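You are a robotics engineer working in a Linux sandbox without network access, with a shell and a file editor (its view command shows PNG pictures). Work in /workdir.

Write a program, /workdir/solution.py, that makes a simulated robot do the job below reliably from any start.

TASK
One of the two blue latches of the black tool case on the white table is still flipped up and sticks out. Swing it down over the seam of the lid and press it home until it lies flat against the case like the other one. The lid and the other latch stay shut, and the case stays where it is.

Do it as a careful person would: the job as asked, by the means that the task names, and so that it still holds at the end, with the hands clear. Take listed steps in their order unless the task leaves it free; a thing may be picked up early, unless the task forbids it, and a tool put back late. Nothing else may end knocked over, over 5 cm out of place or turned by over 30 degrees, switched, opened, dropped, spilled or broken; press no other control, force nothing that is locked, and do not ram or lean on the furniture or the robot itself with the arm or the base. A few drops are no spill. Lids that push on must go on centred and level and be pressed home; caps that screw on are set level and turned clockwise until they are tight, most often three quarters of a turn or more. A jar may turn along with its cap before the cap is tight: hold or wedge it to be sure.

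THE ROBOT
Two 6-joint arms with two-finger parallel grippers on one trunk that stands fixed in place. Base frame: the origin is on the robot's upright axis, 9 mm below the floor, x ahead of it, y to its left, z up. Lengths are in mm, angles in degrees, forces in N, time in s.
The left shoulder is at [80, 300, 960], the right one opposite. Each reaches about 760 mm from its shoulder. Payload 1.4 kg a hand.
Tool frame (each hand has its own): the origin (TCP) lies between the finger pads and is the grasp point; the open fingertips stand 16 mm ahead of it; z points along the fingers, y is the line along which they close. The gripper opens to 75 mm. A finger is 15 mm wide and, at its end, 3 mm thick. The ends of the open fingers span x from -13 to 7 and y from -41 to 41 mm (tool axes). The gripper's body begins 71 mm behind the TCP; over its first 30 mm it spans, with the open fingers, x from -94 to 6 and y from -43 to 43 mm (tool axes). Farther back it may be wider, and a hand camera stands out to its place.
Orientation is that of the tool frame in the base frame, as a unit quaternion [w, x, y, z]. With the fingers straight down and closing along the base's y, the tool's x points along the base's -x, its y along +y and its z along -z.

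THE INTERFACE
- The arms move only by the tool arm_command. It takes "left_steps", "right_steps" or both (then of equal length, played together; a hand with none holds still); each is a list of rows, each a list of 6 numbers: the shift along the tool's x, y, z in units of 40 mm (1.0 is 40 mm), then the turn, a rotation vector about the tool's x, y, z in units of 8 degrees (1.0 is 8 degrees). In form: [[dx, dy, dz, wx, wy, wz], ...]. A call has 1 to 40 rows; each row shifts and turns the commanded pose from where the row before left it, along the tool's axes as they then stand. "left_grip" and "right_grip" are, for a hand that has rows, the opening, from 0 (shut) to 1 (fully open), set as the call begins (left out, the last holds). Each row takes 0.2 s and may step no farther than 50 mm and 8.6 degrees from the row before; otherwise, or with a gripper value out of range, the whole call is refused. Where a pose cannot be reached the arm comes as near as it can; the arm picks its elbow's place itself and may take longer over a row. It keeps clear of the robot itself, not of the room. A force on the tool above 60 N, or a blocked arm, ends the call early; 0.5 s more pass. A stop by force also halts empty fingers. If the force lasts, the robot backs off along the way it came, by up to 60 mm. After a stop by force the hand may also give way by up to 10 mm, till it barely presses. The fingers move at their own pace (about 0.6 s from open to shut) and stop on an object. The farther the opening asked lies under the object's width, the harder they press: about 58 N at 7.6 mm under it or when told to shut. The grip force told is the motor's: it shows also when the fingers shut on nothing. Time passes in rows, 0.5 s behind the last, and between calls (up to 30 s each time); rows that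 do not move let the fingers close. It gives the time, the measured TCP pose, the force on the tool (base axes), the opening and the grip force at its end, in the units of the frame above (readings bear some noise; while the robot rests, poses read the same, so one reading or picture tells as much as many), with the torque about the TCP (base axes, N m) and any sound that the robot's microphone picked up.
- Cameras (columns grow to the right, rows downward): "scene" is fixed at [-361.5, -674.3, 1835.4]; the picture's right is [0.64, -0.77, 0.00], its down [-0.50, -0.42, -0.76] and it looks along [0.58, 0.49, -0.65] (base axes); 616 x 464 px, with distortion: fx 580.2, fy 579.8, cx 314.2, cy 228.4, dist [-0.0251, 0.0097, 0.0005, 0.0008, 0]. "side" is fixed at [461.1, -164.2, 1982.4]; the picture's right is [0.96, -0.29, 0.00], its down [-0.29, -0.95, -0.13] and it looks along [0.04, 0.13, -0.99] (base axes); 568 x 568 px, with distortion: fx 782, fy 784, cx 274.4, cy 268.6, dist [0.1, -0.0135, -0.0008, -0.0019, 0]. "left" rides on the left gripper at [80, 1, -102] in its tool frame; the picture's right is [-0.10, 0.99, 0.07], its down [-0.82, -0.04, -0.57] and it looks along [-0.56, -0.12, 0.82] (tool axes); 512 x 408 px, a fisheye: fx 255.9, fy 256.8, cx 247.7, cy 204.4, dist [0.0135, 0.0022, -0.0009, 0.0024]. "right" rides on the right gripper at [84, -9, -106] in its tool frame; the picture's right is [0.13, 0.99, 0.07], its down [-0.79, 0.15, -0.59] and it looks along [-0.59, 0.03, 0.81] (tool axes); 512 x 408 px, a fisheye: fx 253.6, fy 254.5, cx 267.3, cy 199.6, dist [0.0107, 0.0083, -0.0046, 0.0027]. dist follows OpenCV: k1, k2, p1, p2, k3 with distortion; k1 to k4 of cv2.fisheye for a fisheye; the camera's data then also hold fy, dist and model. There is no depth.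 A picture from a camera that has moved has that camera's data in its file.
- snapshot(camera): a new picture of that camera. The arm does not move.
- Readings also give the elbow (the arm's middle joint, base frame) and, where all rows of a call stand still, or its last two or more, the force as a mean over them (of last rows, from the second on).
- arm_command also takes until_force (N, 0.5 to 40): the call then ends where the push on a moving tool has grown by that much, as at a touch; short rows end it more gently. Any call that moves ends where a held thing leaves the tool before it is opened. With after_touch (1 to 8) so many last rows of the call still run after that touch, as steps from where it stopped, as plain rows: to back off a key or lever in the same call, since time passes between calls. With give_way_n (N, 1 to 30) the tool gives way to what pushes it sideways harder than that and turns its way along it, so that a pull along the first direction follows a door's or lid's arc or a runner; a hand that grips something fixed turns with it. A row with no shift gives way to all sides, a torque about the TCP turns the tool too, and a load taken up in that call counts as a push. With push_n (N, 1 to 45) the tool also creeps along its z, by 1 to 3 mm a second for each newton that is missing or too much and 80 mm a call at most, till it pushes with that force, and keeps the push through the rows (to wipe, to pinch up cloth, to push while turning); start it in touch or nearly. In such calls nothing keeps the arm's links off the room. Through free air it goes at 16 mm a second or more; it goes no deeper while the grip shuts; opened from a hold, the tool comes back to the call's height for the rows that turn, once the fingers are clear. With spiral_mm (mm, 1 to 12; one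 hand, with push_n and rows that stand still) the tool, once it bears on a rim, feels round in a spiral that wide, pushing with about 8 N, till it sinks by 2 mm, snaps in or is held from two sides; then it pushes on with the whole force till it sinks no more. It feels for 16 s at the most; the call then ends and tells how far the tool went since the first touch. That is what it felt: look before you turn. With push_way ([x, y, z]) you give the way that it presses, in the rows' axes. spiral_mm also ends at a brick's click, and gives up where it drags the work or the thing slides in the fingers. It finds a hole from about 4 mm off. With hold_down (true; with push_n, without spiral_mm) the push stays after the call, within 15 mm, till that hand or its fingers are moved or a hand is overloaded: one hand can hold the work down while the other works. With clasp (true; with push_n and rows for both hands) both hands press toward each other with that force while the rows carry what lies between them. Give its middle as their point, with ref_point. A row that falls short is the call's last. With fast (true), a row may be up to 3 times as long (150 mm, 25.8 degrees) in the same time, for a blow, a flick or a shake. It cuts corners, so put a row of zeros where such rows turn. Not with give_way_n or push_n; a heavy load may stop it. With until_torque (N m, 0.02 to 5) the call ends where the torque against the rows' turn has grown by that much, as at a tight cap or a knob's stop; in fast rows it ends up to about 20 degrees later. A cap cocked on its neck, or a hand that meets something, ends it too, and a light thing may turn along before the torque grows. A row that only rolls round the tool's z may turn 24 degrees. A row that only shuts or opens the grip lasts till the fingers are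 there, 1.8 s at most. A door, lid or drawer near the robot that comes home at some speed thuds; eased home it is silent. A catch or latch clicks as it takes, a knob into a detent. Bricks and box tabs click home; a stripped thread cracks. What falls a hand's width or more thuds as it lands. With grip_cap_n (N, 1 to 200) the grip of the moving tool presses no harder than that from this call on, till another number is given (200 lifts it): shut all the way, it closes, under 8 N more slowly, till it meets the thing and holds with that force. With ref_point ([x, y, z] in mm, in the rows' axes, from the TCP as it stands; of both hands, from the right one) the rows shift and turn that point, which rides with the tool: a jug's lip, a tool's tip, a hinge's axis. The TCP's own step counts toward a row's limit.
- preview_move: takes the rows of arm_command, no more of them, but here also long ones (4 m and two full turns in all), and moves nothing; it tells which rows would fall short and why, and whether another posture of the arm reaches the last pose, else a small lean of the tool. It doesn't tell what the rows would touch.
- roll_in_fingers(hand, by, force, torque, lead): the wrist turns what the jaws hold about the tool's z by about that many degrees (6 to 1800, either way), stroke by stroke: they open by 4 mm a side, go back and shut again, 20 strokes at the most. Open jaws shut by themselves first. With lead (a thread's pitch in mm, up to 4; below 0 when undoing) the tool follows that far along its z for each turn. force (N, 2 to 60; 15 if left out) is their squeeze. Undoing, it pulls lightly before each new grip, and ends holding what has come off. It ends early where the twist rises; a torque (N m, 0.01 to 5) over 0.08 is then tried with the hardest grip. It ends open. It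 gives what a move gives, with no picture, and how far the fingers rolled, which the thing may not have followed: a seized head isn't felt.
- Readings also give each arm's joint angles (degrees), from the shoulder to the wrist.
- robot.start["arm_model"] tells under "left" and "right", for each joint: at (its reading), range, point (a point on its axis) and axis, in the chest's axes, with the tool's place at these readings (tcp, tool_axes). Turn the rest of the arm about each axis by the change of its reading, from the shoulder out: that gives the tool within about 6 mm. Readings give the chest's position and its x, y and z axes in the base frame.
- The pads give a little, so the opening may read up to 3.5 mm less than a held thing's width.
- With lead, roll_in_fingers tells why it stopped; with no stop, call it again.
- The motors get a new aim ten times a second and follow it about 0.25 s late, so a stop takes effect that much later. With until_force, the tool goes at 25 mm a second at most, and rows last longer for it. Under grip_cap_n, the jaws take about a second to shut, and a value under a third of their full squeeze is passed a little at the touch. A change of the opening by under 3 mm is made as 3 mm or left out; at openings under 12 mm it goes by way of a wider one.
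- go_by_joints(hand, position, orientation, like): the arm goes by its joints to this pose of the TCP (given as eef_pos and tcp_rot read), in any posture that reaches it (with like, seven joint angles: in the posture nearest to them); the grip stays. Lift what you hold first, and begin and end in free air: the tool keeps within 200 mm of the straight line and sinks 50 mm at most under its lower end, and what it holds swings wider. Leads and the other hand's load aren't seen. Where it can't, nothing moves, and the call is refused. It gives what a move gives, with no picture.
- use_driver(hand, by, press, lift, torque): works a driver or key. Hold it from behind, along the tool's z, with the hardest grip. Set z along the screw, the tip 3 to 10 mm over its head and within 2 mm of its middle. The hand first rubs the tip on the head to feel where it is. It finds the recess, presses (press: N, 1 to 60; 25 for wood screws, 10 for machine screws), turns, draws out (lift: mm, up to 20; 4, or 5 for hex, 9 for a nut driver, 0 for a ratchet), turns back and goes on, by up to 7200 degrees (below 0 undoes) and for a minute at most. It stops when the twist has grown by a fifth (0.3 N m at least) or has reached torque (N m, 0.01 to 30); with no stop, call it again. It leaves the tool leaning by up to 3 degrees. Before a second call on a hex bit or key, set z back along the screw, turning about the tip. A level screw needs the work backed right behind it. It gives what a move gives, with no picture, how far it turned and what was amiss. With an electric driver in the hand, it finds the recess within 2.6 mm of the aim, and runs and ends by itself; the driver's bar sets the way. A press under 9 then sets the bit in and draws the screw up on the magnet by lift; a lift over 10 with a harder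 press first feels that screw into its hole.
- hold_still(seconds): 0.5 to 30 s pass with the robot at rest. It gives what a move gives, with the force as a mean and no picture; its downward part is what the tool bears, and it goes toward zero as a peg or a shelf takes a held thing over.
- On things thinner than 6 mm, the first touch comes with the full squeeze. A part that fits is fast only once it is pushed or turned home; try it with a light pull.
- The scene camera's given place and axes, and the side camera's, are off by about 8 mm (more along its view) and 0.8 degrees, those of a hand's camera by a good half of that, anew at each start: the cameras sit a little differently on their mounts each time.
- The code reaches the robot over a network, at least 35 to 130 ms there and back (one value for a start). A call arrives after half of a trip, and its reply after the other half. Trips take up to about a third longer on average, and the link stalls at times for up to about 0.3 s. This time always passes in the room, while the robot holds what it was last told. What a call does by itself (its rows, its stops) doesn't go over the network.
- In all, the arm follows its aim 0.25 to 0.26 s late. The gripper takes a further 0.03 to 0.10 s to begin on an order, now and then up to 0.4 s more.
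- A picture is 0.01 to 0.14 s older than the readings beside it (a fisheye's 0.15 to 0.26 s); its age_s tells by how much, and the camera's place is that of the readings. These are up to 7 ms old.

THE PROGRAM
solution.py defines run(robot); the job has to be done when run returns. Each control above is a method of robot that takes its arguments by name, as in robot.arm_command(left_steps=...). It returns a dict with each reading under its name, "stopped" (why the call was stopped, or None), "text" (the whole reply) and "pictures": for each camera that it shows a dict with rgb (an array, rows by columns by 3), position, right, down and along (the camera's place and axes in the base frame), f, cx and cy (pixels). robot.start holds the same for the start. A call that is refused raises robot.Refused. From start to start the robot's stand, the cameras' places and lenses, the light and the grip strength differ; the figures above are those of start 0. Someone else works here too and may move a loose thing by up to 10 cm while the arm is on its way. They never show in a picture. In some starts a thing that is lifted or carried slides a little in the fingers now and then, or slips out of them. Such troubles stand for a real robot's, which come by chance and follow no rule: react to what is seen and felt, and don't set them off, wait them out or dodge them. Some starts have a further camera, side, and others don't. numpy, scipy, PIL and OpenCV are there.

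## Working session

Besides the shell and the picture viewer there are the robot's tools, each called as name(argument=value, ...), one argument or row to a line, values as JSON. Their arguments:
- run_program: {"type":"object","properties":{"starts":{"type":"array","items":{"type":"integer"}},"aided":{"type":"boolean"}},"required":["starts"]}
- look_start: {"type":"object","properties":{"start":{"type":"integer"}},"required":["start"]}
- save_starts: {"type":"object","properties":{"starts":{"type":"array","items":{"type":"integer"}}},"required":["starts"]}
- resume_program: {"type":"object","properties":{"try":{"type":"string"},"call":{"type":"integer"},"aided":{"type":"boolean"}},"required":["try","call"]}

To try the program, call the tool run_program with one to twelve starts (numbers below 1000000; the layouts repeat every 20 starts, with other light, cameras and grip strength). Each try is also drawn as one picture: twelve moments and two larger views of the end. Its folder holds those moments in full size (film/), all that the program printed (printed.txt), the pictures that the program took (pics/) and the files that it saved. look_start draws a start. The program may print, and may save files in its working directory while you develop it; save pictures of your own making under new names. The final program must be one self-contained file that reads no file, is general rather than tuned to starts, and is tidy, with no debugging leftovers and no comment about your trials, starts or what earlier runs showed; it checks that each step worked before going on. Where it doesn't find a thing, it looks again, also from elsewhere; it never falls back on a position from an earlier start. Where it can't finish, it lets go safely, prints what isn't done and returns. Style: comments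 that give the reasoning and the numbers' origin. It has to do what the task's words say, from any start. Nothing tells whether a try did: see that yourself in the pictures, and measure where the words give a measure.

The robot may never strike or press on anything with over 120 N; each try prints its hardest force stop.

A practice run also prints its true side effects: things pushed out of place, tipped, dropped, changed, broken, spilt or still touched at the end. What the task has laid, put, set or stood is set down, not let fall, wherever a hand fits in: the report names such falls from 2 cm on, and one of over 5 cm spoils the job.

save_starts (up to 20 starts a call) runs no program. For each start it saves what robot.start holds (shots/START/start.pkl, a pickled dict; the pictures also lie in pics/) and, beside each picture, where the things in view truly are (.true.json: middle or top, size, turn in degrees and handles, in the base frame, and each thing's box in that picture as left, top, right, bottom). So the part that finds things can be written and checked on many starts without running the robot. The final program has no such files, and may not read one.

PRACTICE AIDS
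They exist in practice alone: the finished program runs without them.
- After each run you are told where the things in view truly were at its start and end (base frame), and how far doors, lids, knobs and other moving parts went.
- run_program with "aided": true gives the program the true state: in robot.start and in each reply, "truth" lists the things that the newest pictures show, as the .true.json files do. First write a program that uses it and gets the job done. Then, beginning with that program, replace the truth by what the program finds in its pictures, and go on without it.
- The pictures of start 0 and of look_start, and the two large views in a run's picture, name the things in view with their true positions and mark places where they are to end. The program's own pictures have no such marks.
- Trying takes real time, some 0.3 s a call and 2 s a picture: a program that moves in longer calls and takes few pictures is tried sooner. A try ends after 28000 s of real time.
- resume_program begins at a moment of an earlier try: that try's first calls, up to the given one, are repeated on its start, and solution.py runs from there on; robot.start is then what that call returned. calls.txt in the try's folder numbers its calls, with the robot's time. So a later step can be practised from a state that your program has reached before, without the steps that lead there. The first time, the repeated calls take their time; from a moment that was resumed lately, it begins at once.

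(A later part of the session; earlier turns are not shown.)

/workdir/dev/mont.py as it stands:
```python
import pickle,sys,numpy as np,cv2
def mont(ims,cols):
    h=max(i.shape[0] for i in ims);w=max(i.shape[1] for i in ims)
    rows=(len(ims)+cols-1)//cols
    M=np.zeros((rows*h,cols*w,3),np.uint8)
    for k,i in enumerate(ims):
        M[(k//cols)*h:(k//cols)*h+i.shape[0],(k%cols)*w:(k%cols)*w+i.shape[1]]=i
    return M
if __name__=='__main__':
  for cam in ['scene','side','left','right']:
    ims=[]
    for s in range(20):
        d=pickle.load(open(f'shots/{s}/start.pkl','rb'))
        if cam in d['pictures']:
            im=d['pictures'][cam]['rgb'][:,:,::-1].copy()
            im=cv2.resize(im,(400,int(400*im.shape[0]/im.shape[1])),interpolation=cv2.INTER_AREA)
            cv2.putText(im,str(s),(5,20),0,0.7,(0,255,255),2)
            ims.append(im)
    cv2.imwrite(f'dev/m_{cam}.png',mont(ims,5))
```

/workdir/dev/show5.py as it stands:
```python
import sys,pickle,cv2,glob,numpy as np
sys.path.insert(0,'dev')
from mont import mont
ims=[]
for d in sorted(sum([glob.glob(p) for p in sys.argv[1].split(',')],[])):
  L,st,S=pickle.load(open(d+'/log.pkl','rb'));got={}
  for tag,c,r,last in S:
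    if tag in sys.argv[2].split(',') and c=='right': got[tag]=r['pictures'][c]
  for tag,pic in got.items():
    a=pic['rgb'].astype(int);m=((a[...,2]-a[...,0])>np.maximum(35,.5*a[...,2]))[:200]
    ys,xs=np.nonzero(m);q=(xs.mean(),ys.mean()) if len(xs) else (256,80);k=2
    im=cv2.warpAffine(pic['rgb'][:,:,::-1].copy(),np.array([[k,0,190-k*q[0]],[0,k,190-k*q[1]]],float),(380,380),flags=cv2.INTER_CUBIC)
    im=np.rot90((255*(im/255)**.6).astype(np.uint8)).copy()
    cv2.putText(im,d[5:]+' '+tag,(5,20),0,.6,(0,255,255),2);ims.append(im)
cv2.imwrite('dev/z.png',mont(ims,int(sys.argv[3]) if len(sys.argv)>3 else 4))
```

run_program(
  starts=[29,2,3,12,9,25,33,34,35,36,37,38],
  aided=true,
)

```text
start 29: the program ran to its end; ended at 53 s after 44 calls; force stops 0; side effects: none; picture: runs/015_start29/film.png
truly, at the start (base frame, mm): tool case left latch middle [619.0, 5.0, 964.0], turned to 80.0 degrees (shut 0.0, open 80.0); tool case right latch middle [618.0, -236.0, 939.0], turned to -0.0 degrees (shut 0.0, open 80.0)
truly, at the end (base frame, mm): tool case left latch middle [641.0, 0.0, 939.0], turned to -0.0 degrees (shut 0.0, open 80.0); tool case right latch middle [613.0, -238.0, 939.0], turned to -0.0 degrees (shut 0.0, open 80.0); tool case lid middle [785.0, -137.0, 974.0], turned to -0.0 degrees (shut 0.0, open 60.0); tool case middle [764.0, -135.0, 916.0], turned -97.0 degrees
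truly, parts that move: tool case left latch turns from 0 (shut) to 80 (open) degrees: 80 at the start, -0 to 80 on the way, -0 at the end; tool case right latch turns from 0 (shut) to 80 (open) degrees: -0 at the start, -0 to -0 on the way, -0 at the end; tool case lid turns from 0 (shut) to 60 (open) degrees: -0 at the start, -0 to -0 on the way, -0 at the end
found left [-18.  -10.5   5.1] yaw -9.8 ang 79.8 tilt [-3.6  0.9] mis 0.48
cam [-4.6 -1.8 13.3]
cam [-1.7  2.5  1.4]
  swing_latch tip [-10.5 118.2 -35.8] [-5.4  2.7  0.2] hold [-27.3  41.6 -43.7] [-0.9 -0.1 -0.4] 13.8 [5.1 0.  0.  0. ]  0
  meet_catch tip [ -8.4 114.8 -39.1] [-13.4   5.6  -0.4] hold [-27.2  41.5 -43.7] [-1.3  0.1 -1.2] 13.8 [4.9 0.  0.  0. ]  1
  press_home tip [ -5.1 117.3 -48.7] [-18.8   2.8  18.5] hold [-36.   48.  -53.6] [21.8  1.3  5.1] 13.8 [-0.  0.  0.  0.] click 7
found left [ 1.4  8.3 11.5] yaw -9.0 ang 4.7 tilt [-1.7  3.5] mis 0.45
measured -0.9191110755115286 [-0.  -2.  -2.  -1.1]
Done: the latch lies flat against the case.

start 2: the program ran to its end; ended at 57 s after 43 calls; force stops 0; side effects: none; picture: runs/015_start2/film.png
truly, at the start (base frame, mm): tool case left latch middle [598.0, 78.0, 981.0], turned to 80.0 degrees (shut 0.0, open 80.0); tool case right latch middle [635.0, -160.0, 956.0], turned to -0.0 degrees (shut 0.0, open 80.0)
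truly, at the end (base frame, mm): tool case left latch middle [622.0, 79.0, 956.0], turned to -0.0 degrees (shut 0.0, open 80.0); tool case right latch middle [634.0, -161.0, 956.0], turned to -0.0 degrees (shut 0.0, open 80.0); tool case lid middle [787.0, -33.0, 990.0], turned to -0.0 degrees (shut 0.0, open 60.0); tool case middle [766.0, -34.0, 933.0], turned -87.0 degrees
truly, parts that move: tool case left latch turns from 0 (shut) to 80 (open) degrees: 80 at the start, -0 to 80 on the way, -0 at the end; tool case right latch turns from 0 (shut) to 80 (open) degrees: -0 at the start, -0 to -0 on the way, -0 at the end; tool case lid turns from 0 (shut) to 60 (open) degrees: -0 at the start, -0 to -0 on the way, -0 at the end
found left [-5.7  0.7 -2.6] yaw 1.9 ang 78.5 tilt [ 2.4 -0.3] mis 0.47
cam [-0.4  1.7  5.7]
cam [-10.    0.2   6.2]
  swing_latch tip [-11.1 117.3 -36.5] [-6.3  1.7  0.1] hold [-26.7  39.9 -43.3] [0.2 0.5 0.5] 13.7 [4.9 0.  0.  0. ]  0
  meet_catch tip [ -9.9 113.2 -40.1] [-9.3  2.5 -0.4] hold [-26.7  39.9 -43.3] [ 1.8  1.1 -0.1] 13.7 [4.7 0.  0.  0. ]  1
  press_home tip [ -6.5 121.7 -49.2] [-11.8  -0.4  16.8] hold [-33.2  44.8 -49.6] [13.3  2.2  7.3] 13.7 [-0.  0.  0.  0.] click 6
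found left [ 3.9 -7.8 19.7] yaw 2.2 ang 0.5 tilt [0.4 1.7] mis 0.39
measured -0.5156389188070563 [-0.  0.  0.  0.]
Done: the latch lies flat against the case.

start 3: the program ran to its end; ended at 55 s after 43 calls; force stops 0; side effects: none; picture: runs/015_start3/film.png
truly, at the start (base frame, mm): tool case left latch middle [567.0, -86.0, 965.0], turned to 80.0 degrees (shut 0.0, open 80.0); tool case right latch middle [563.0, -327.0, 940.0], turned to -0.0 degrees (shut 0.0, open 80.0)
truly, at the end (base frame, mm): tool case left latch middle [589.0, -89.0, 940.0], turned to -0.0 degrees (shut 0.0, open 80.0); tool case right latch middle [561.0, -327.0, 940.0], turned to -0.0 degrees (shut 0.0, open 80.0); tool case lid middle [732.0, -227.0, 974.0], turned to -0.0 degrees (shut 0.0, open 60.0); tool case middle [712.0, -224.0, 916.0], turned -97.0 degrees
truly, parts that move: tool case left latch turns from 0 (shut) to 80 (open) degrees: 80 at the start, -0 to 80 on the way, -0 at the end; tool case right latch turns from 0 (shut) to 80 (open) degrees: -0 at the start, -0 to -0 on the way, -0 at the end; tool case lid turns from 0 (shut) to 60 (open) degrees: -0 at the start, -0 to -0 on the way, -0 at the end
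found left [ 10.  -15.6  24. ] yaw -7.9 ang 76.8 tilt [-2.1  1.5] mis 0.56
cam [ 4.2  2.5 -3. ]
cam [-1.2 -6.  -7. ]
  swing_latch tip [-14.  117.  -35.9] [-4.   3.   2.1] hold [-27.8  39.5 -44.8] [ 0.1 -0.5  0.2] 13.9 [5. 0. 0. 0.]  0
  meet_catch tip [-13.3 113.5 -41. ] [-9.2  6.3  0.5] hold [-27.8  39.5 -44.8] [ 1.4 -0.8  1. ] 13.9 [4.8 0.  0.  0. ]  1
  press_home tip [-13.1 121.9 -52. ] [-15.1   3.2  16.6] hold [-34.8  44.7 -52.6] [17.7  0.2  4.4] 13.9 [0.2 0.  0.  0. ] click 6
found left [ 4.4  2.1 11.8] yaw -8.1 ang -0.1 tilt [-1.1  2.6] mis 0.39
measured -1.6793110768972408 [-0.  -2.   0.  -0.6]
Done: the latch lies flat against the case.

start 12: the program ran to its end; ended at 52 s after 43 calls; force stops 0; side effects: none; picture: runs/015_start12/film.png
truly, at the start (base frame, mm): tool case left latch middle [623.0, 8.0, 970.0], turned to 80.0 degrees (shut 0.0, open 80.0); tool case right latch middle [630.0, -233.0, 945.0], turned to -0.0 degrees (shut 0.0, open 80.0)
truly, at the end (base frame, mm): tool case left latch middle [647.0, 6.0, 945.0], turned to -0.0 degrees (shut 0.0, open 80.0); tool case right latch middle [629.0, -234.0, 945.0], turned to -0.0 degrees (shut 0.0, open 80.0); tool case lid middle [796.0, -126.0, 979.0], turned to -0.0 degrees (shut 0.0, open 60.0); tool case middle [776.0, -124.0, 921.0], turned -94.0 degrees
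truly, parts that move: tool case left latch turns from 0 (shut) to 80 (open) degrees: 80 at the start, -0 to 80 on the way, -0 at the end; tool case right latch turns from 0 (shut) to 80 (open) degrees: -0 at the start, -0 to -0 on the way, -0 at the end; tool case lid turns from 0 (shut) to 60 (open) degrees: -0 at the start, -0 to -0 on the way, -0 at the end
found left [17.4  5.2 22.9] yaw -0.1 ang 77.5 tilt [3.5 0.1] mis 0.35
cam [ 5.4  3.2 -4.4]
cam [-4.   2.4  4.2]
  swing_latch tip [-13.  115.8 -34.6] [-4.7  1.5 -0.6] hold [-27.1  40.5 -44.6] [ 0.1  1.2 -0.3] 13.7 [4.9 0.  0.  0. ]  0
  meet_catch tip [-12.1 112.7 -39.3] [-10.8   2.8  -0.4] hold [-27.1  40.5 -44.6] [0.8 1.4 0.1] 13.7 [4.8 0.  0.  0. ]  1
  press_home tip [ -8.1 124.3 -50.3] [-15.4   2.9  16.8] hold [-34.4  48.2 -53.1] [16.2  2.3  5.8] 13.7 [-0.  0.  0.  0.] click 6
found left [11.9  9.1 18.4] yaw -0.5 ang -2.2 tilt [3.5 0.9] mis 0.50
measured -1.933664759173661 [-0.   0.  -1.  -0.6]
Done: the latch lies flat against the case.

start 9: the program ran to its end; ended at 46 s after 39 calls; force stops 0; side effects: none; picture: runs/015_start9/film.png
truly, at the start (base frame, mm): tool case left latch middle [619.0, 5.0, 964.0], turned to 80.0 degrees (shut 0.0, open 80.0); tool case right latch middle [618.0, -236.0, 939.0], turned to -0.0 degrees (shut 0.0, open 80.0)
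truly, at the end (base frame, mm): tool case left latch middle [643.0, 2.0, 939.0], turned to -0.0 degrees (shut 0.0, open 80.0); tool case right latch middle [619.0, -237.0, 939.0], turned to -0.0 degrees (shut 0.0, open 80.0); tool case lid middle [789.0, -134.0, 974.0], turned to -0.0 degrees (shut 0.0, open 60.0); tool case middle [768.0, -131.0, 916.0], turned -96.0 degrees
truly, parts that move: tool case left latch turns from 0 (shut) to 80 (open) degrees: 80 at the start, -0 to 80 on the way, -0 at the end; tool case right latch turns from 0 (shut) to 80 (open) degrees: -0 at the start, -0 to -0 on the way, -0 at the end; tool case lid turns from 0 (shut) to 60 (open) degrees: -0 at the start, -0 to -0 on the way, -0 at the end
found left [ 0.6 11.  15.3] yaw -6.7 ang 77.9 tilt [-2.6  1.4] mis 0.46
cam [-2.3  1.2  0.6]
cam [-2.9 -2.3  1.8]
  swing_latch tip [-11.8 117.1 -36. ] [-8.   3.3 -1.4] hold [-26.8  41.6 -43.5] [ 2.   0.8 -0.6] 13.9 [4.5 0.  0.  0. ]  0
  meet_catch tip [-10.5 112.9 -40.7] [-11.4   3.9  -0.9] hold [-26.8  41.6 -43.5] [2.  1.1 0.6] 13.9 [4.1 0.  0.  0. ]  1
  press_home tip [ -8.1 113.6 -43.4] [ 6.9 -5.1  4.7] hold [-28.6  43.8 -45. ] [4.2 1.6 2. ] 13.9 [-0.  0.  0.  0.] click 2
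found left [-0.7  9.5 12.7] yaw -6.6 ang 0.3 tilt [-2.4  2.7] mis 0.42
measured -1.2281362024161329 [-0.  0.  0.  0.]
Done: the latch lies flat against the case.

start 25: the program ran to its end; ended at 53 s after 43 calls; force stops 0; side effects: none; picture: runs/015_start25/film.png
truly, at the start (base frame, mm): tool case left latch middle [596.0, 55.0, 966.0], turned to 80.0 degrees (shut 0.0, open 80.0); tool case right latch middle [642.0, -182.0, 941.0], turned to -0.0 degrees (shut 0.0, open 80.0)
truly, at the end (base frame, mm): tool case left latch middle [619.0, 56.0, 941.0], turned to -0.0 degrees (shut 0.0, open 80.0); tool case right latch middle [639.0, -183.0, 941.0], turned to -0.0 degrees (shut 0.0, open 80.0); tool case lid middle [787.0, -51.0, 976.0], turned to -0.0 degrees (shut 0.0, open 60.0); tool case middle [766.0, -52.0, 918.0], turned -85.0 degrees
truly, parts that move: tool case left latch turns from 0 (shut) to 80 (open) degrees: 80 at the start, -0 to 80 on the way, -0 at the end; tool case right latch turns from 0 (shut) to 80 (open) degrees: -0 at the start, -0 to -0 on the way, -0 at the end; tool case lid turns from 0 (shut) to 60 (open) degrees: -0 at the start, -0 to -0 on the way, -0 at the end
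found left [-10.9   3.4  -5.1] yaw 6.6 ang 80.1 tilt [1.4 0.7] mis 0.47
cam [-4.2 -1.8 -1.6]
cam [-6.3  5.5  4. ]
  swing_latch tip [-12.3 116.8 -36.5] [-8.5  4.1  1.2] hold [-25.2  40.5 -43.5] [ 0.1 -0.4  0.2] 13.6 [4.8 0.  0.  0. ]  0
  meet_catch tip [-11.3 110.2 -36.9] [-8.9  1.8 -0.3] hold [-25.2  40.5 -43.5] [-1.   0.6  0.3] 13.6 [4.7 0.  0.  0. ]  1
  press_home tip [ -7.2 121.2 -45.3] [-15.3  -2.2  17.5] hold [-31.7  44.2 -52.5] [18.4  4.4  6.2] 13.6 [-0.  0.  0.  0.] click 6
found left [-10.3  10.   -8.4] yaw 5.2 ang 4.4 tilt [1.6 2.8] mis 0.46
measured -1.3604839043586425 [-0.  -1.  -1.  -0.6]
Done: the latch lies flat against the case.

start 33: the program ran to its end; ended at 52 s after 43 calls; force stops 0; side effects: none; picture: runs/015_start33/film.png
truly, at the start (base frame, mm): tool case left latch middle [566.0, 51.0, 976.0], turned to 80.0 degrees (shut 0.0, open 80.0)
truly, at the end (base frame, mm): tool case left latch middle [589.0, 49.0, 952.0], turned to -0.0 degrees (shut 0.0, open 80.0); tool case right latch middle [583.0, -191.0, 952.0], turned to -0.0 degrees (shut 0.0, open 80.0); tool case lid middle [744.0, -75.0, 986.0], turned to -0.0 degrees (shut 0.0, open 60.0); tool case middle [724.0, -74.0, 928.0], turned -91.0 degrees
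truly, parts that move: tool case left latch turns from 0 (shut) to 80 (open) degrees: 80 at the start, -0 to 80 on the way, -0 at the end; tool case right latch turns from 0 (shut) to 80 (open) degrees: -0 at the start, -0 to -0 on the way, -0 at the end; tool case lid turns from 0 (shut) to 60 (open) degrees: -0 at the start, -0 to -0 on the way, -0 at the end
found left [3.3 2.3 3.8] yaw -1.3 ang 79.1 tilt [ 0.  -0.6] mis 0.39
cam [ 1.1 -3.7  1.6]
cam [-8.4 -5.8  8. ]
  swing_latch tip [ -9.3 117.9 -35.2] [-3.   0.4  0.8] hold [-27.2  40.4 -42.3] [-1.2  0.2  0.2] 13.9 [ 5.  0. -1.  0.]  0
  meet_catch tip [ -8.3 114.7 -38.3] [-8.2  2.7  0.8] hold [-27.2  40.4 -42.3] [0.5 0.5 0.5] 13.9 [ 4.8  0.  -1.   0. ]  1
  press_home tip [ -4.1 119.9 -45.2] [-17.4   0.6  14.8] hold [-34.6  43.7 -49.6] [15.5  1.2  7.3] 13.9 [-0.  0. -1.  0.] click 6
found left [-1.  -1.4  4. ] yaw -0.8 ang -2.7 tilt [-0.4 -0.1] mis 0.36
measured 0.6395165918037033 [-0. -2. -2.  0.]
Done: the latch lies flat against the case.

start 34: the program ran to its end; ended at 51 s after 42 calls; force stops 0; side effects: none; picture: runs/015_start34/film.png
truly, at the start (base frame, mm): tool case left latch middle [588.0, -11.0, 963.0], turned to 80.0 degrees (shut 0.0, open 80.0); tool case right latch middle [603.0, -252.0, 939.0], turned to -0.0 degrees (shut 0.0, open 80.0)
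truly, at the end (base frame, mm): tool case left latch middle [613.0, -13.0, 939.0], turned to -0.0 degrees (shut 0.0, open 80.0); tool case right latch middle [603.0, -252.0, 939.0], turned to -0.0 degrees (shut 0.0, open 80.0); tool case lid middle [767.0, -138.0, 973.0], turned to -0.0 degrees (shut 0.0, open 60.0); tool case middle [746.0, -138.0, 915.0], turned -92.0 degrees
truly, parts that move: tool case left latch turns from 0 (shut) to 80 (open) degrees: 80 at the start, -0 to 80 on the way, -0 at the end; tool case right latch turns from 0 (shut) to 80 (open) degrees: -0 at the start, -0 to -0 on the way, -0 at the end; tool case lid turns from 0 (shut) to 60 (open) degrees: -0 at the start, -0 to -0 on the way, -0 at the end
found left [11.3  8.6 17.3] yaw -1.1 ang 78.4 tilt [0.4 1.7] mis 0.42
cam [-0.1  1.9 -3.3]
cam [ 8.9 -0.  -4.2]
  swing_latch tip [ -9.2 117.6 -32. ] [-7.7  3.3 -0.9] hold [-27.   41.8 -42.4] [-1.8 -0.2  1.2] 13.8 [ 5.  0. -1.  0.]  0
  meet_catch tip [ -8.3 115.9 -37.6] [-7.1  3.6 -0.3] hold [-27.   41.8 -42.4] [-0.6 -0.7  0.3] 13.8 [ 4.7  0.  -1.   0. ]  1
  press_home tip [ -3.5 124.2 -44.8] [-12.7   1.1  13.2] hold [-31.9  46.5 -47.5] [16.3  2.3  4.1] 13.8 [-0.  0. -1.  0.] click 5
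found left [ 6.2 12.   7.2] yaw 2.3 ang 2.0 tilt [ 4.9 -0.2] mis 0.36
measured -1.3662906067871203 [-0.  0. -1.  0.]
Done: the latch lies flat against the case.

start 35: the program ran to its end; ended at 49 s after 41 calls; force stops 0; side effects: none; picture: runs/015_start35/film.png
truly, at the start (base frame, mm): tool case left latch middle [603.0, 60.0, 967.0], turned to 80.0 degrees (shut 0.0, open 80.0); tool case right latch middle [631.0, -179.0, 942.0], turned to -0.0 degrees (shut 0.0, open 80.0)
truly, at the end (base frame, mm): tool case left latch middle [628.0, 60.0, 942.0], turned to -0.0 degrees (shut 0.0, open 80.0); tool case right latch middle [632.0, -180.0, 942.0], turned to -0.0 degrees (shut 0.0, open 80.0); tool case lid middle [788.0, -57.0, 977.0], turned to -0.0 degrees (shut 0.0, open 60.0); tool case middle [768.0, -57.0, 919.0], turned -89.0 degrees
truly, parts that move: tool case left latch turns from 0 (shut) to 80 (open) degrees: 80 at the start, -0 to 80 on the way, -0 at the end; tool case right latch turns from 0 (shut) to 80 (open) degrees: -0 at the start, -0 to -0 on the way, -0 at the end; tool case lid turns from 0 (shut) to 60 (open) degrees: -0 at the start, -0 to -0 on the way, -0 at the end
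found left [-4.3 -2.3 11.7] yaw 2.2 ang 78.0 tilt [ 2.9 -0.4] mis 0.41
cam [-6.2  4.3  7.2]
cam [ 1.  -2.6 -1.3]
  swing_latch tip [-10.8 118.3 -36.9] [-8.   2.3  0.3] hold [-26.8  41.4 -43.1] [2.1 1.1 0.2] 13.8 [ 4.9  0.  -1.   0. ]  0
  meet_catch tip [-10.3 113.7 -38.9] [-7.   2.2  0.2] hold [-26.8  41.4 -43.1] [2.7 0.8 1.1] 13.8 [ 4.7  0.  -1.   0. ]  1
  press_home tip [ -6.8 117.8 -45.2] [-10.5  -1.2  10.3] hold [-31.6  45.  -46.5] [10.6  2.1  4.7] 13.6 [-0.  0. -1.  0.] click 4
found left [3.9 0.9 9.8] yaw 2.2 ang -1.5 tilt [2.9 0.2] mis 0.45
measured -0.9465631919471083 [-0.  1. -1.  0.]
Done: the latch lies flat against the case.

start 36: the program ran to its end; ended at 56 s after 45 calls; force stops 0; side effects: none; picture: runs/015_start36/film.png
truly, at the start (base frame, mm): tool case left latch middle [600.0, -14.0, 964.0], turned to 80.0 degrees (shut 0.0, open 80.0); tool case right latch middle [604.0, -255.0, 939.0], turned to -0.0 degrees (shut 0.0, open 80.0)
truly, at the end (base frame, mm): tool case left latch middle [620.0, -18.0, 939.0], turned to -0.0 degrees (shut 0.0, open 80.0); tool case right latch middle [599.0, -257.0, 939.0], turned to -0.0 degrees (shut 0.0, open 80.0); tool case lid middle [768.0, -152.0, 973.0], turned to -0.0 degrees (shut 0.0, open 60.0); tool case middle [747.0, -150.0, 916.0], turned -95.0 degrees
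truly, parts that move: tool case left latch turns from 0 (shut) to 80 (open) degrees: 80 at the start, -0 to 80 on the way, -0 at the end; tool case right latch turns from 0 (shut) to 80 (open) degrees: -0 at the start, -0 to -0 on the way, -0 at the end; tool case lid turns from 0 (shut) to 60 (open) degrees: -0 at the start, -0 to -0 on the way, -0 at the end
found left [-10.4 -15.8  16.4] yaw -7.2 ang 78.1 tilt [-2.5  1.3] mis 0.40
cam [0.3 4.7 3.4]
cam [-4.7 -1.1  0.5]
  swing_latch tip [ -8.8 118.8 -34.8] [-7.4  3.6  0.1] hold [-28.6  39.8 -43.3] [-0.2  0.2  0.1] 13.7 [5. 1. 0. 0.]  0
  meet_catch tip [ -7.6 115.4 -40.6] [-7.9  3.4  1. ] hold [-28.7  39.8 -43.3] [-0.1  0.4  0.2] 13.7 [4.9 1.  0.  0. ]  1
  press_home tip [ -4.5 120.4 -53. ] [-19.1   1.1  21.9] hold [-38.1  49.5 -52.5] [24.2  2.8  5.8] 13.7 [-0.  0.  0.  0.] click 8
found left [ -7.6 -11.9  13.7] yaw -7.7 ang 1.3 tilt [-2.5  1.6] mis 0.40
measured -1.0145408892571561 [-0.  -3.  -2.  -0.6]
Done: the latch lies flat against the case.

start 37: the program ran to its end; ended at 47 s after 39 calls; force stops 0; side effects: none; picture: runs/015_start37/film.png
truly, at the start (base frame, mm): tool case left latch middle [583.0, 38.0, 966.0], turned to 80.0 degrees (shut 0.0, open 80.0); tool case right latch middle [601.0, -203.0, 941.0], turned to -0.0 degrees (shut 0.0, open 80.0)
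truly, at the end (base frame, mm): tool case left latch middle [607.0, 37.0, 941.0], turned to 0.0 degrees (shut 0.0, open 80.0); tool case right latch middle [601.0, -203.0, 941.0], turned to -0.0 degrees (shut 0.0, open 80.0); tool case lid middle [763.0, -87.0, 976.0], turned to -0.0 degrees (shut 0.0, open 60.0); tool case middle [742.0, -86.0, 918.0], turned -91.0 degrees
truly, parts that move: tool case left latch turns from 0 (shut) to 80 (open) degrees: 80 at the start, 0 to 80 on the way, 0 at the end; tool case right latch turns from 0 (shut) to 80 (open) degrees: -0 at the start, -0 to -0 on the way, -0 at the end; tool case lid turns from 0 (shut) to 60 (open) degrees: -0 at the start, -0 to -0 on the way, -0 at the end
found left [12.9 -6.1 -8.2] yaw -3.2 ang 79.8 tilt [-0.3 -1.1] mis 0.43
cam [ 6.5  0.6 -7. ]
cam [-3.5 -1.1 -1.2]
  swing_latch tip [-10.3 117.7 -36.1] [-3.8  2.5  0.6] hold [-27.5  41.5 -41.6] [ 2.   1.3 -1. ] 13.7 [4.8 0.  0.  0. ]  0
  meet_catch tip [ -7.8 114.1 -38.1] [-6.9  2.   0.9] hold [-27.5  41.5 -41.6] [1.9 0.8 0.5] 13.7 [4.2 0.  0.  0. ]  1
  press_home tip [ -5.  116.9 -40.2] [ 1.9 -1.   4.6] hold [-29.2  43.5 -42.4] [5.9 1.9 1.4] 13.7 [0.4 0.  0.  0. ] click 2
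found left [ -1.8   2.5 -12.6] yaw -3.0 ang 4.8 tilt [0.3 1.9] mis 0.41
measured -1.986156018443733 [0. 0. 0. 0.]
Done: the latch lies flat against the case.

start 38: the program ran to its end; ended at 57 s after 45 calls; force stops 0; side effects: none; picture: runs/015_start38/film.png
truly, at the start (base frame, mm): tool case left latch middle [577.0, 7.0, 976.0], turned to 80.0 degrees (shut 0.0, open 80.0); tool case right latch middle [591.0, -234.0, 952.0], turned to -0.0 degrees (shut 0.0, open 80.0)
truly, at the end (base frame, mm): tool case left latch middle [607.0, 1.0, 952.0], turned to -0.0 degrees (shut 0.0, open 80.0); tool case right latch middle [572.0, -237.0, 952.0], turned to -0.0 degrees (shut 0.0, open 80.0); tool case lid middle [746.0, -141.0, 986.0], turned to -0.0 degrees (shut 0.0, open 60.0); tool case middle [726.0, -138.0, 928.0], turned -98.0 degrees
truly, parts that move: tool case left latch turns from 0 (shut) to 80 (open) degrees: 80 at the start, -0 to 80 on the way, -0 at the end; tool case right latch turns from 0 (shut) to 80 (open) degrees: -0 at the start, -0 to -0 on the way, -0 at the end; tool case lid turns from 0 (shut) to 60 (open) degrees: -0 at the start, -0 to -0 on the way, -0 at the end
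found left [ -1.4  -7.7 -11.9] yaw -4.6 ang 81.3 tilt [-0.8  0.1] mis 0.50
cam [-0.8  1.7 -0.9]
cam [-3.7 -2.   3. ]
  swing_latch tip [ -9.1 116.9 -34.6] [-5.2  3.  -0.2] hold [-26.5  40.1 -42.2] [0.2 0.9 0.8] 13.7 [5.1 0.  0.  0. ]  0
  meet_catch tip [ -7.4 114.8 -36. ] [-9.6  4.6  0.8] hold [-26.5  40.1 -42.2] [ 1.5  0.4 -1. ] 13.7 [4.8 0.  0.  0. ]  1
  press_home tip [ -1.5 120.4 -48.6] [-22.2   0.9  20.8] hold [-37.2  42.6 -51.5] [26.6  2.3  6.3] 13.7 [-0.   1.  -1.  -2.9] click 8
  !! retreat ["right hand out of reach, approached as far as the arm can: row 1 (row 1: the arm can't take that pose from this posture; short by 0.0 mm and 3.0 degrees)"]
found left [ -2.2   0.2 -19.1] yaw -10.5 ang 3.7 tilt [0.5 1. ] mis 0.55
measured -0.3776463749377301 [-0.   5.  -6.  -6.3]
Done: the latch lies flat against the case.
```

```bash
cd /workdir && cat > dev/dump.py <<'E'
import sys,pickle,numpy as np
np.set_printoptions(precision=1,suppress=True,linewidth=250)
L,st,S=pickle.load(open(sys.argv[1]+'/log.pkl','rb'))
a,b=int(sys.argv[2]),int(sys.argv[3])
for i,r in list(enumerate(L))[a:b]:
    t=[t for t in r.get('truth',[]) if 'left' in t['name']]
    t=t[0] if t else None
    print(i,r['time_s'],'L',np.array(r['left_eef_pos']),np.array(r['left_ft_force']),'R',np.array(r['right_eef_pos']),np.array(r['right_ft_force']),np.array(r['right_ft_torque']),np.array(r['right_joint angles'])[[0,1,3,4,5,6]],r['right_width'],t and (t['now'],t['pivot'][:2],t['axis'][0]),r.get('heard',''))
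E
python3 dev/dump.py runs/015_start38 7 24; echo; python3 dev/dump.py runs/015_start36 7 24; python3 dev/show5.py 'runs/015*' meet_catch,press_home 6
```

```text
7 18.5 L [ 445.9   87.1 1070.1] [ 2.7 -2.3  1. ] R [586.2 -78.8 923.3] [ 0.  -0.6  0.8] [-0.1  0.1 -0. ] [ 18.5  30.4 105.8 -11.2  89.9 103.3] 13.7 (80.0, [604.0, 6.0], 0.04) 
8 20.5 L [ 514.1   34.6 1026. ] [-3.7  2.8 -1. ] R [586.2 -78.8 923.3] [0.2 0.5 0.5] [ 0.  -0.2 -0.1] [ 18.5  30.4 105.8 -11.2  89.9 103.3] 13.7 (80.0, [604.0, 6.0], 0.04) 
9 25.9 L [581.4   7.  945.1] [-5.2  3.  -0.2] R [586.2 -78.8 923.3] [0.2 0.9 0.8] [ 0.1 -0.2 -0.1] [ 18.5  30.4 105.8 -11.2  89.9 103.3] 13.7 (5.1, [604.0, 6.0], 0.04) 
10 26.9 L [583.1   5.  943.9] [-9.6  4.6  0.8] R [586.2 -78.8 923.3] [ 1.5  0.4 -1. ] [ 0.2 -0.2  0.1] [ 18.5  30.4 105.8 -11.2  89.9 103.3] 13.7 (4.8, [604.0, 6.0], 0.04) 
11 28.7 L [583.9   4.8 942.2] [-1.5 -0.3  5.9] R [584.4 -76.1 922.5] [6.  1.5 1.7] [-0.   0.2 -0.1] [ 18.8  30.4 105.8 -11.   89.8 103. ] 13.7 (4.5, [604.0, 6.0], 0.04) 
12 30.1 L [584.3   5.  940.9] [-6.6 -0.8  8.1] R [583.7 -76.  921.1] [2.9 1.3 3.6] [-0.   0.2 -0.2] [ 18.7  30.4 105.8 -10.8  89.5 102.9] 13.7 (4.3, [604.0, 6.0], 0.04) 
13 31.4 L [584.8   5.5 939.9] [-9.6  1.2 10. ] R [582.1 -75.9 919.5] [9.5 0.6 5.2] [ 0.   0.2 -0.1] [ 18.7  30.4 105.9 -10.4  89.5 102.8] 13.7 (4.0, [604.0, 6.0], 0.04) 
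14 32.8 L [585.5   6.3 938.8] [-15.1   2.2  12. ] R [581.  -75.8 918.3] [11.6 -0.6  4.8] [ 0.1 -0.  -0.3] [ 18.7  30.4 105.9 -10.1  89.4 102.6] 13.7 (3.8, [604.0, 6.0], 0.04) 
15 34.2 L [585.7   6.9 937.6] [-17.5   1.5  15.2] R [578.6 -76.1 915.1] [15.5  2.   5.8] [-0.1 -0.  -0.3] [ 18.8  30.4 106.4 -10.2  89.2 102.6] 13.7 (3.5, [604.0, 6.0], 0.05) 
16 35.5 L [586.9   7.4 936.2] [-19.    0.8  19. ] R [577.4 -76.1 913.9] [17.8  0.9  7.7] [ 0.1  0.  -0.3] [ 18.7  30.3 106.5  -9.9  89.  102.6] 13.7 (3.2, [604.0, 6.0], 0.06) 
17 36.7 L [589.1   9.5 931.2] [-22.2   0.9  20.8] R [575.6 -75.8 914. ] [26.6  2.3  6.3] [ 0.1  0.2 -0.5] [ 18.8  30.1 106.8  -9.7  88.8 103.1] 13.7 (-0.0, [605.0, 5.0], 0.09) click
18 39.8 L [585.8   5.  944.7] [-5.4  2.4  0.4] R [583.2 -79.9 923.1] [-7.2 -1.   0.1] [ 0.6 -0.3 -0.3] [ 18.3  29.8 106.6 -10.9  89.3 105.8] 13.7 (-0.0, [609.0, 0.0], 0.15) 
19 41.6 L [585.8   5.  944.6] [-5.8  1.9  1.2] R [583.2 -80.4 923.4] [ 0.4 -0.6 -0.6] [ 0. -0. -0.] [ 18.2  29.8 106.7 -10.9  89.1 106.2] 35.7 (-0.0, [609.0, 0.0], 0.15) 
20 43.3 L [544.4  30.2 964.3] [ 7.6 -2.8 -1.7] R [542.7 -94.6 958.1] [ 4.5  0.9 -0.5] [ 0.  -0.1  0. ] [ 18.1  17.8 115.6  -8.2  89.  106.1] 35.7 (-0.0, [609.0, 0.0], 0.15) 
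21 45.1 L [ 448.3   90.6 1073.8] [-4.9  0.5 -5. ] R [ 467.2  -94.1 1045.7] [ 0.2 -0.1 -2.8] [ 0.1 -0.1  0. ] [ 22.6  -3.8 118.5  10.4  93.  105.5] 35.7 (-0.0, [609.0, 0.0], 0.15) 
22 46.4 L [ 441.6   89.6 1074.8] [3.3 0.1 2.4] R [ 463.   -91.5 1046.8] [4.1 0.6 1.9] [0.  0.  0.1] [ 23.2  -4.5 119.1  10.4  93.4 105.7] 0.0 (-0.0, [609.0, 0.0], 0.15) 
23 49.9 L [ 430.   149.3 1108.6] [-2.3  2.7 -3. ] R [ 433.1 -148.8 1108.1] [-2.2 -1.5 -3.3] [ 0.1 -0.1 -0. ] [ 25.7  -2.6  89.6  43.8 101.5  10.7] 0.0 (-0.0, [609.0, 0.0], 0.15) 

7 18.2 L [ 463.7   64.  1084.7] [ 2.8 -2.   1.1] R [579.8 -89.6 953.3] [ 0.4 -0.2  0.1] [-0.1  0.2  0.1] [ 17.6  25.1 108.8 -12.1  89.8 102.3] 13.7 (80.0, [627.0, -16.0], 0.08) 
8 20.2 L [ 533.4   13.1 1037.7] [-5.4  3.3 -1.9] R [579.8 -89.6 953.3] [ 0.8 -0.1 -0.2] [ 0.  -0.2 -0.1] [ 17.6  25.1 108.8 -12.1  89.8 102.3] 13.7 (80.0, [627.0, -16.0], 0.08) 
9 25.6 L [598.7 -17.7 950. ] [-7.4  3.6  0.1] R [579.8 -89.6 953.3] [-0.2  0.2  0.1] [-0.   0.1  0. ] [ 17.6  25.1 108.8 -12.1  89.8 102.3] 13.7 (5.0, [627.0, -16.0], 0.08) 
10 26.6 L [599.7 -21.1 944.6] [-7.9  3.4  1. ] R [579.7 -89.6 953.3] [-0.1  0.4  0.2] [ 0.1 -0.1  0.1] [ 17.6  25.1 108.8 -12.1  89.8 102.3] 13.7 (4.9, [627.0, -16.0], 0.08) 
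11 28.5 L [599.6 -22.8 942.7] [-2.1 -0.3  5.7] R [577.9 -86.4 951.6] [5.7 2.  2.4] [-0.  0. -0.] [ 17.9  25.2 108.9 -12.1  89.6 102.3] 13.7 (4.5, [627.0, -16.0], 0.08) 
12 29.8 L [599.9 -21.8 940.9] [-5.4 -0.3  7.9] R [577.  -85.  951.3] [10.4  2.5  1.7] [ 0.1  0.  -0.1] [ 18.   25.3 108.9 -12.   89.4 102.3] 13.7 (4.3, [627.0, -16.0], 0.08) 
13 31.3 L [600.2 -20.6 939.3] [-8.9 -0.1 11.4] R [575.6 -84.2 949.2] [14.9  1.6  3.3] [-0.1  0.3  0. ] [ 18.1  25.3 109.  -11.7  89.3 102.3] 13.7 (4.1, [627.0, -16.0], 0.08) 
14 32.7 L [600.8 -19.9 937.9] [-10.7  -0.4  15.9] R [574.9 -82.9 947.7] [15.7  3.3  4.1] [ 0.1  0.2 -0.1] [ 18.2  25.4 109.1 -11.7  89.1 102.3] 13.7 (3.6, [627.0, -16.0], 0.08) 
15 34.1 L [600.9 -19.  936.4] [-18.3   1.8  16.3] R [572.4 -81.7 944.3] [14.8  1.6  5. ] [ 0.3 -0.2 -0.2] [ 18.3  25.5 109.6 -12.1  88.9 102.3] 13.7 (3.7, [627.0, -16.0], 0.08) 
16 35.5 L [601.3 -18.6 934.9] [-16.9  -0.3  20.4] R [571.4 -80.6 944. ] [22.1  2.9  5. ] [ 0.2 -0.  -0.3] [ 18.4  25.5 109.7 -12.1  88.7 102.3] 13.7 (3.3, [626.0, -16.0], 0.08) 
17 36.6 L [603.1 -16.9 931.9] [-19.1   1.1  21.9] R [570.9 -79.4 944.1] [24.2  2.8  5.8] [ 0.   0.  -0.4] [ 18.5  25.5 109.7 -12.1  88.6 102.4] 13.7 (-0.0, [626.0, -16.0], 0.08) click
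18 39.6 L [597.9 -22.6 942.7] [-8.3  4.  -0.6] R [574.8 -90.  952.7] [-9.4 -2.5  0.3] [ 0.2 -0.8 -0.2] [ 17.7  24.3 110.4 -13.1  89.8 102.3] 13.7 (-0.0, [623.0, -18.0], 0.09) 
19 41.1 L [597.8 -22.7 942.8] [-6.5  2.8  0. ] R [575.6 -89.8 954.1] [-6.6 -2.  -0.6] [ 0.  -0.1  0. ] [ 17.7  24.3 110.3 -13.1  89.8 102.3] 35.9 (-0.0, [623.0, -18.0], 0.09) 
20 42.9 L [558.1   7.3 958.2] [ 3.6 -2.  -1.3] R [ 533.4 -104.4  982.5] [ 4.4  1.3 -1.5] [ 0.  -0.1 -0. ] [ 17.6  12.6 118.7  -9.6  89.8 102.3] 35.9 (-0.0, [623.0, -18.0], 0.09) 
21 44.7 L [ 468.5   70.9 1078.3] [ 1.  -2.1 -3. ] R [ 455.  -105.5 1075.7] [ 3.3 -0.2  1.2] [ 0.  -0.1  0. ] [ 22.  -10.  120.8   9.6  93.7 104.2] 35.9 (-0.0, [623.0, -18.0], 0.09) 
22 45.9 L [ 460.3   72.  1077.7] [2.5 0.1 0.7] R [ 447.8 -105.5 1077.8] [2.7 1.2 0.6] [ 0. -0.  0.] [ 22.6 -11.7 121.9  10.   94.1 104.4] 0.0 (-0.0, [623.0, -18.0], 0.09) 
23 49.5 L [ 431.2  149.3 1105.6] [ 0.9  0.9 -1.1] R [ 428.2 -150.6 1110.4] [-2.8 -2.4 -3. ] [ 0.1 -0.   0. ] [ 25.7  -3.4  89.7  44.7 101.7  11. ] 0.0 (-0.0, [623.0, -18.0], 0.09) 
```

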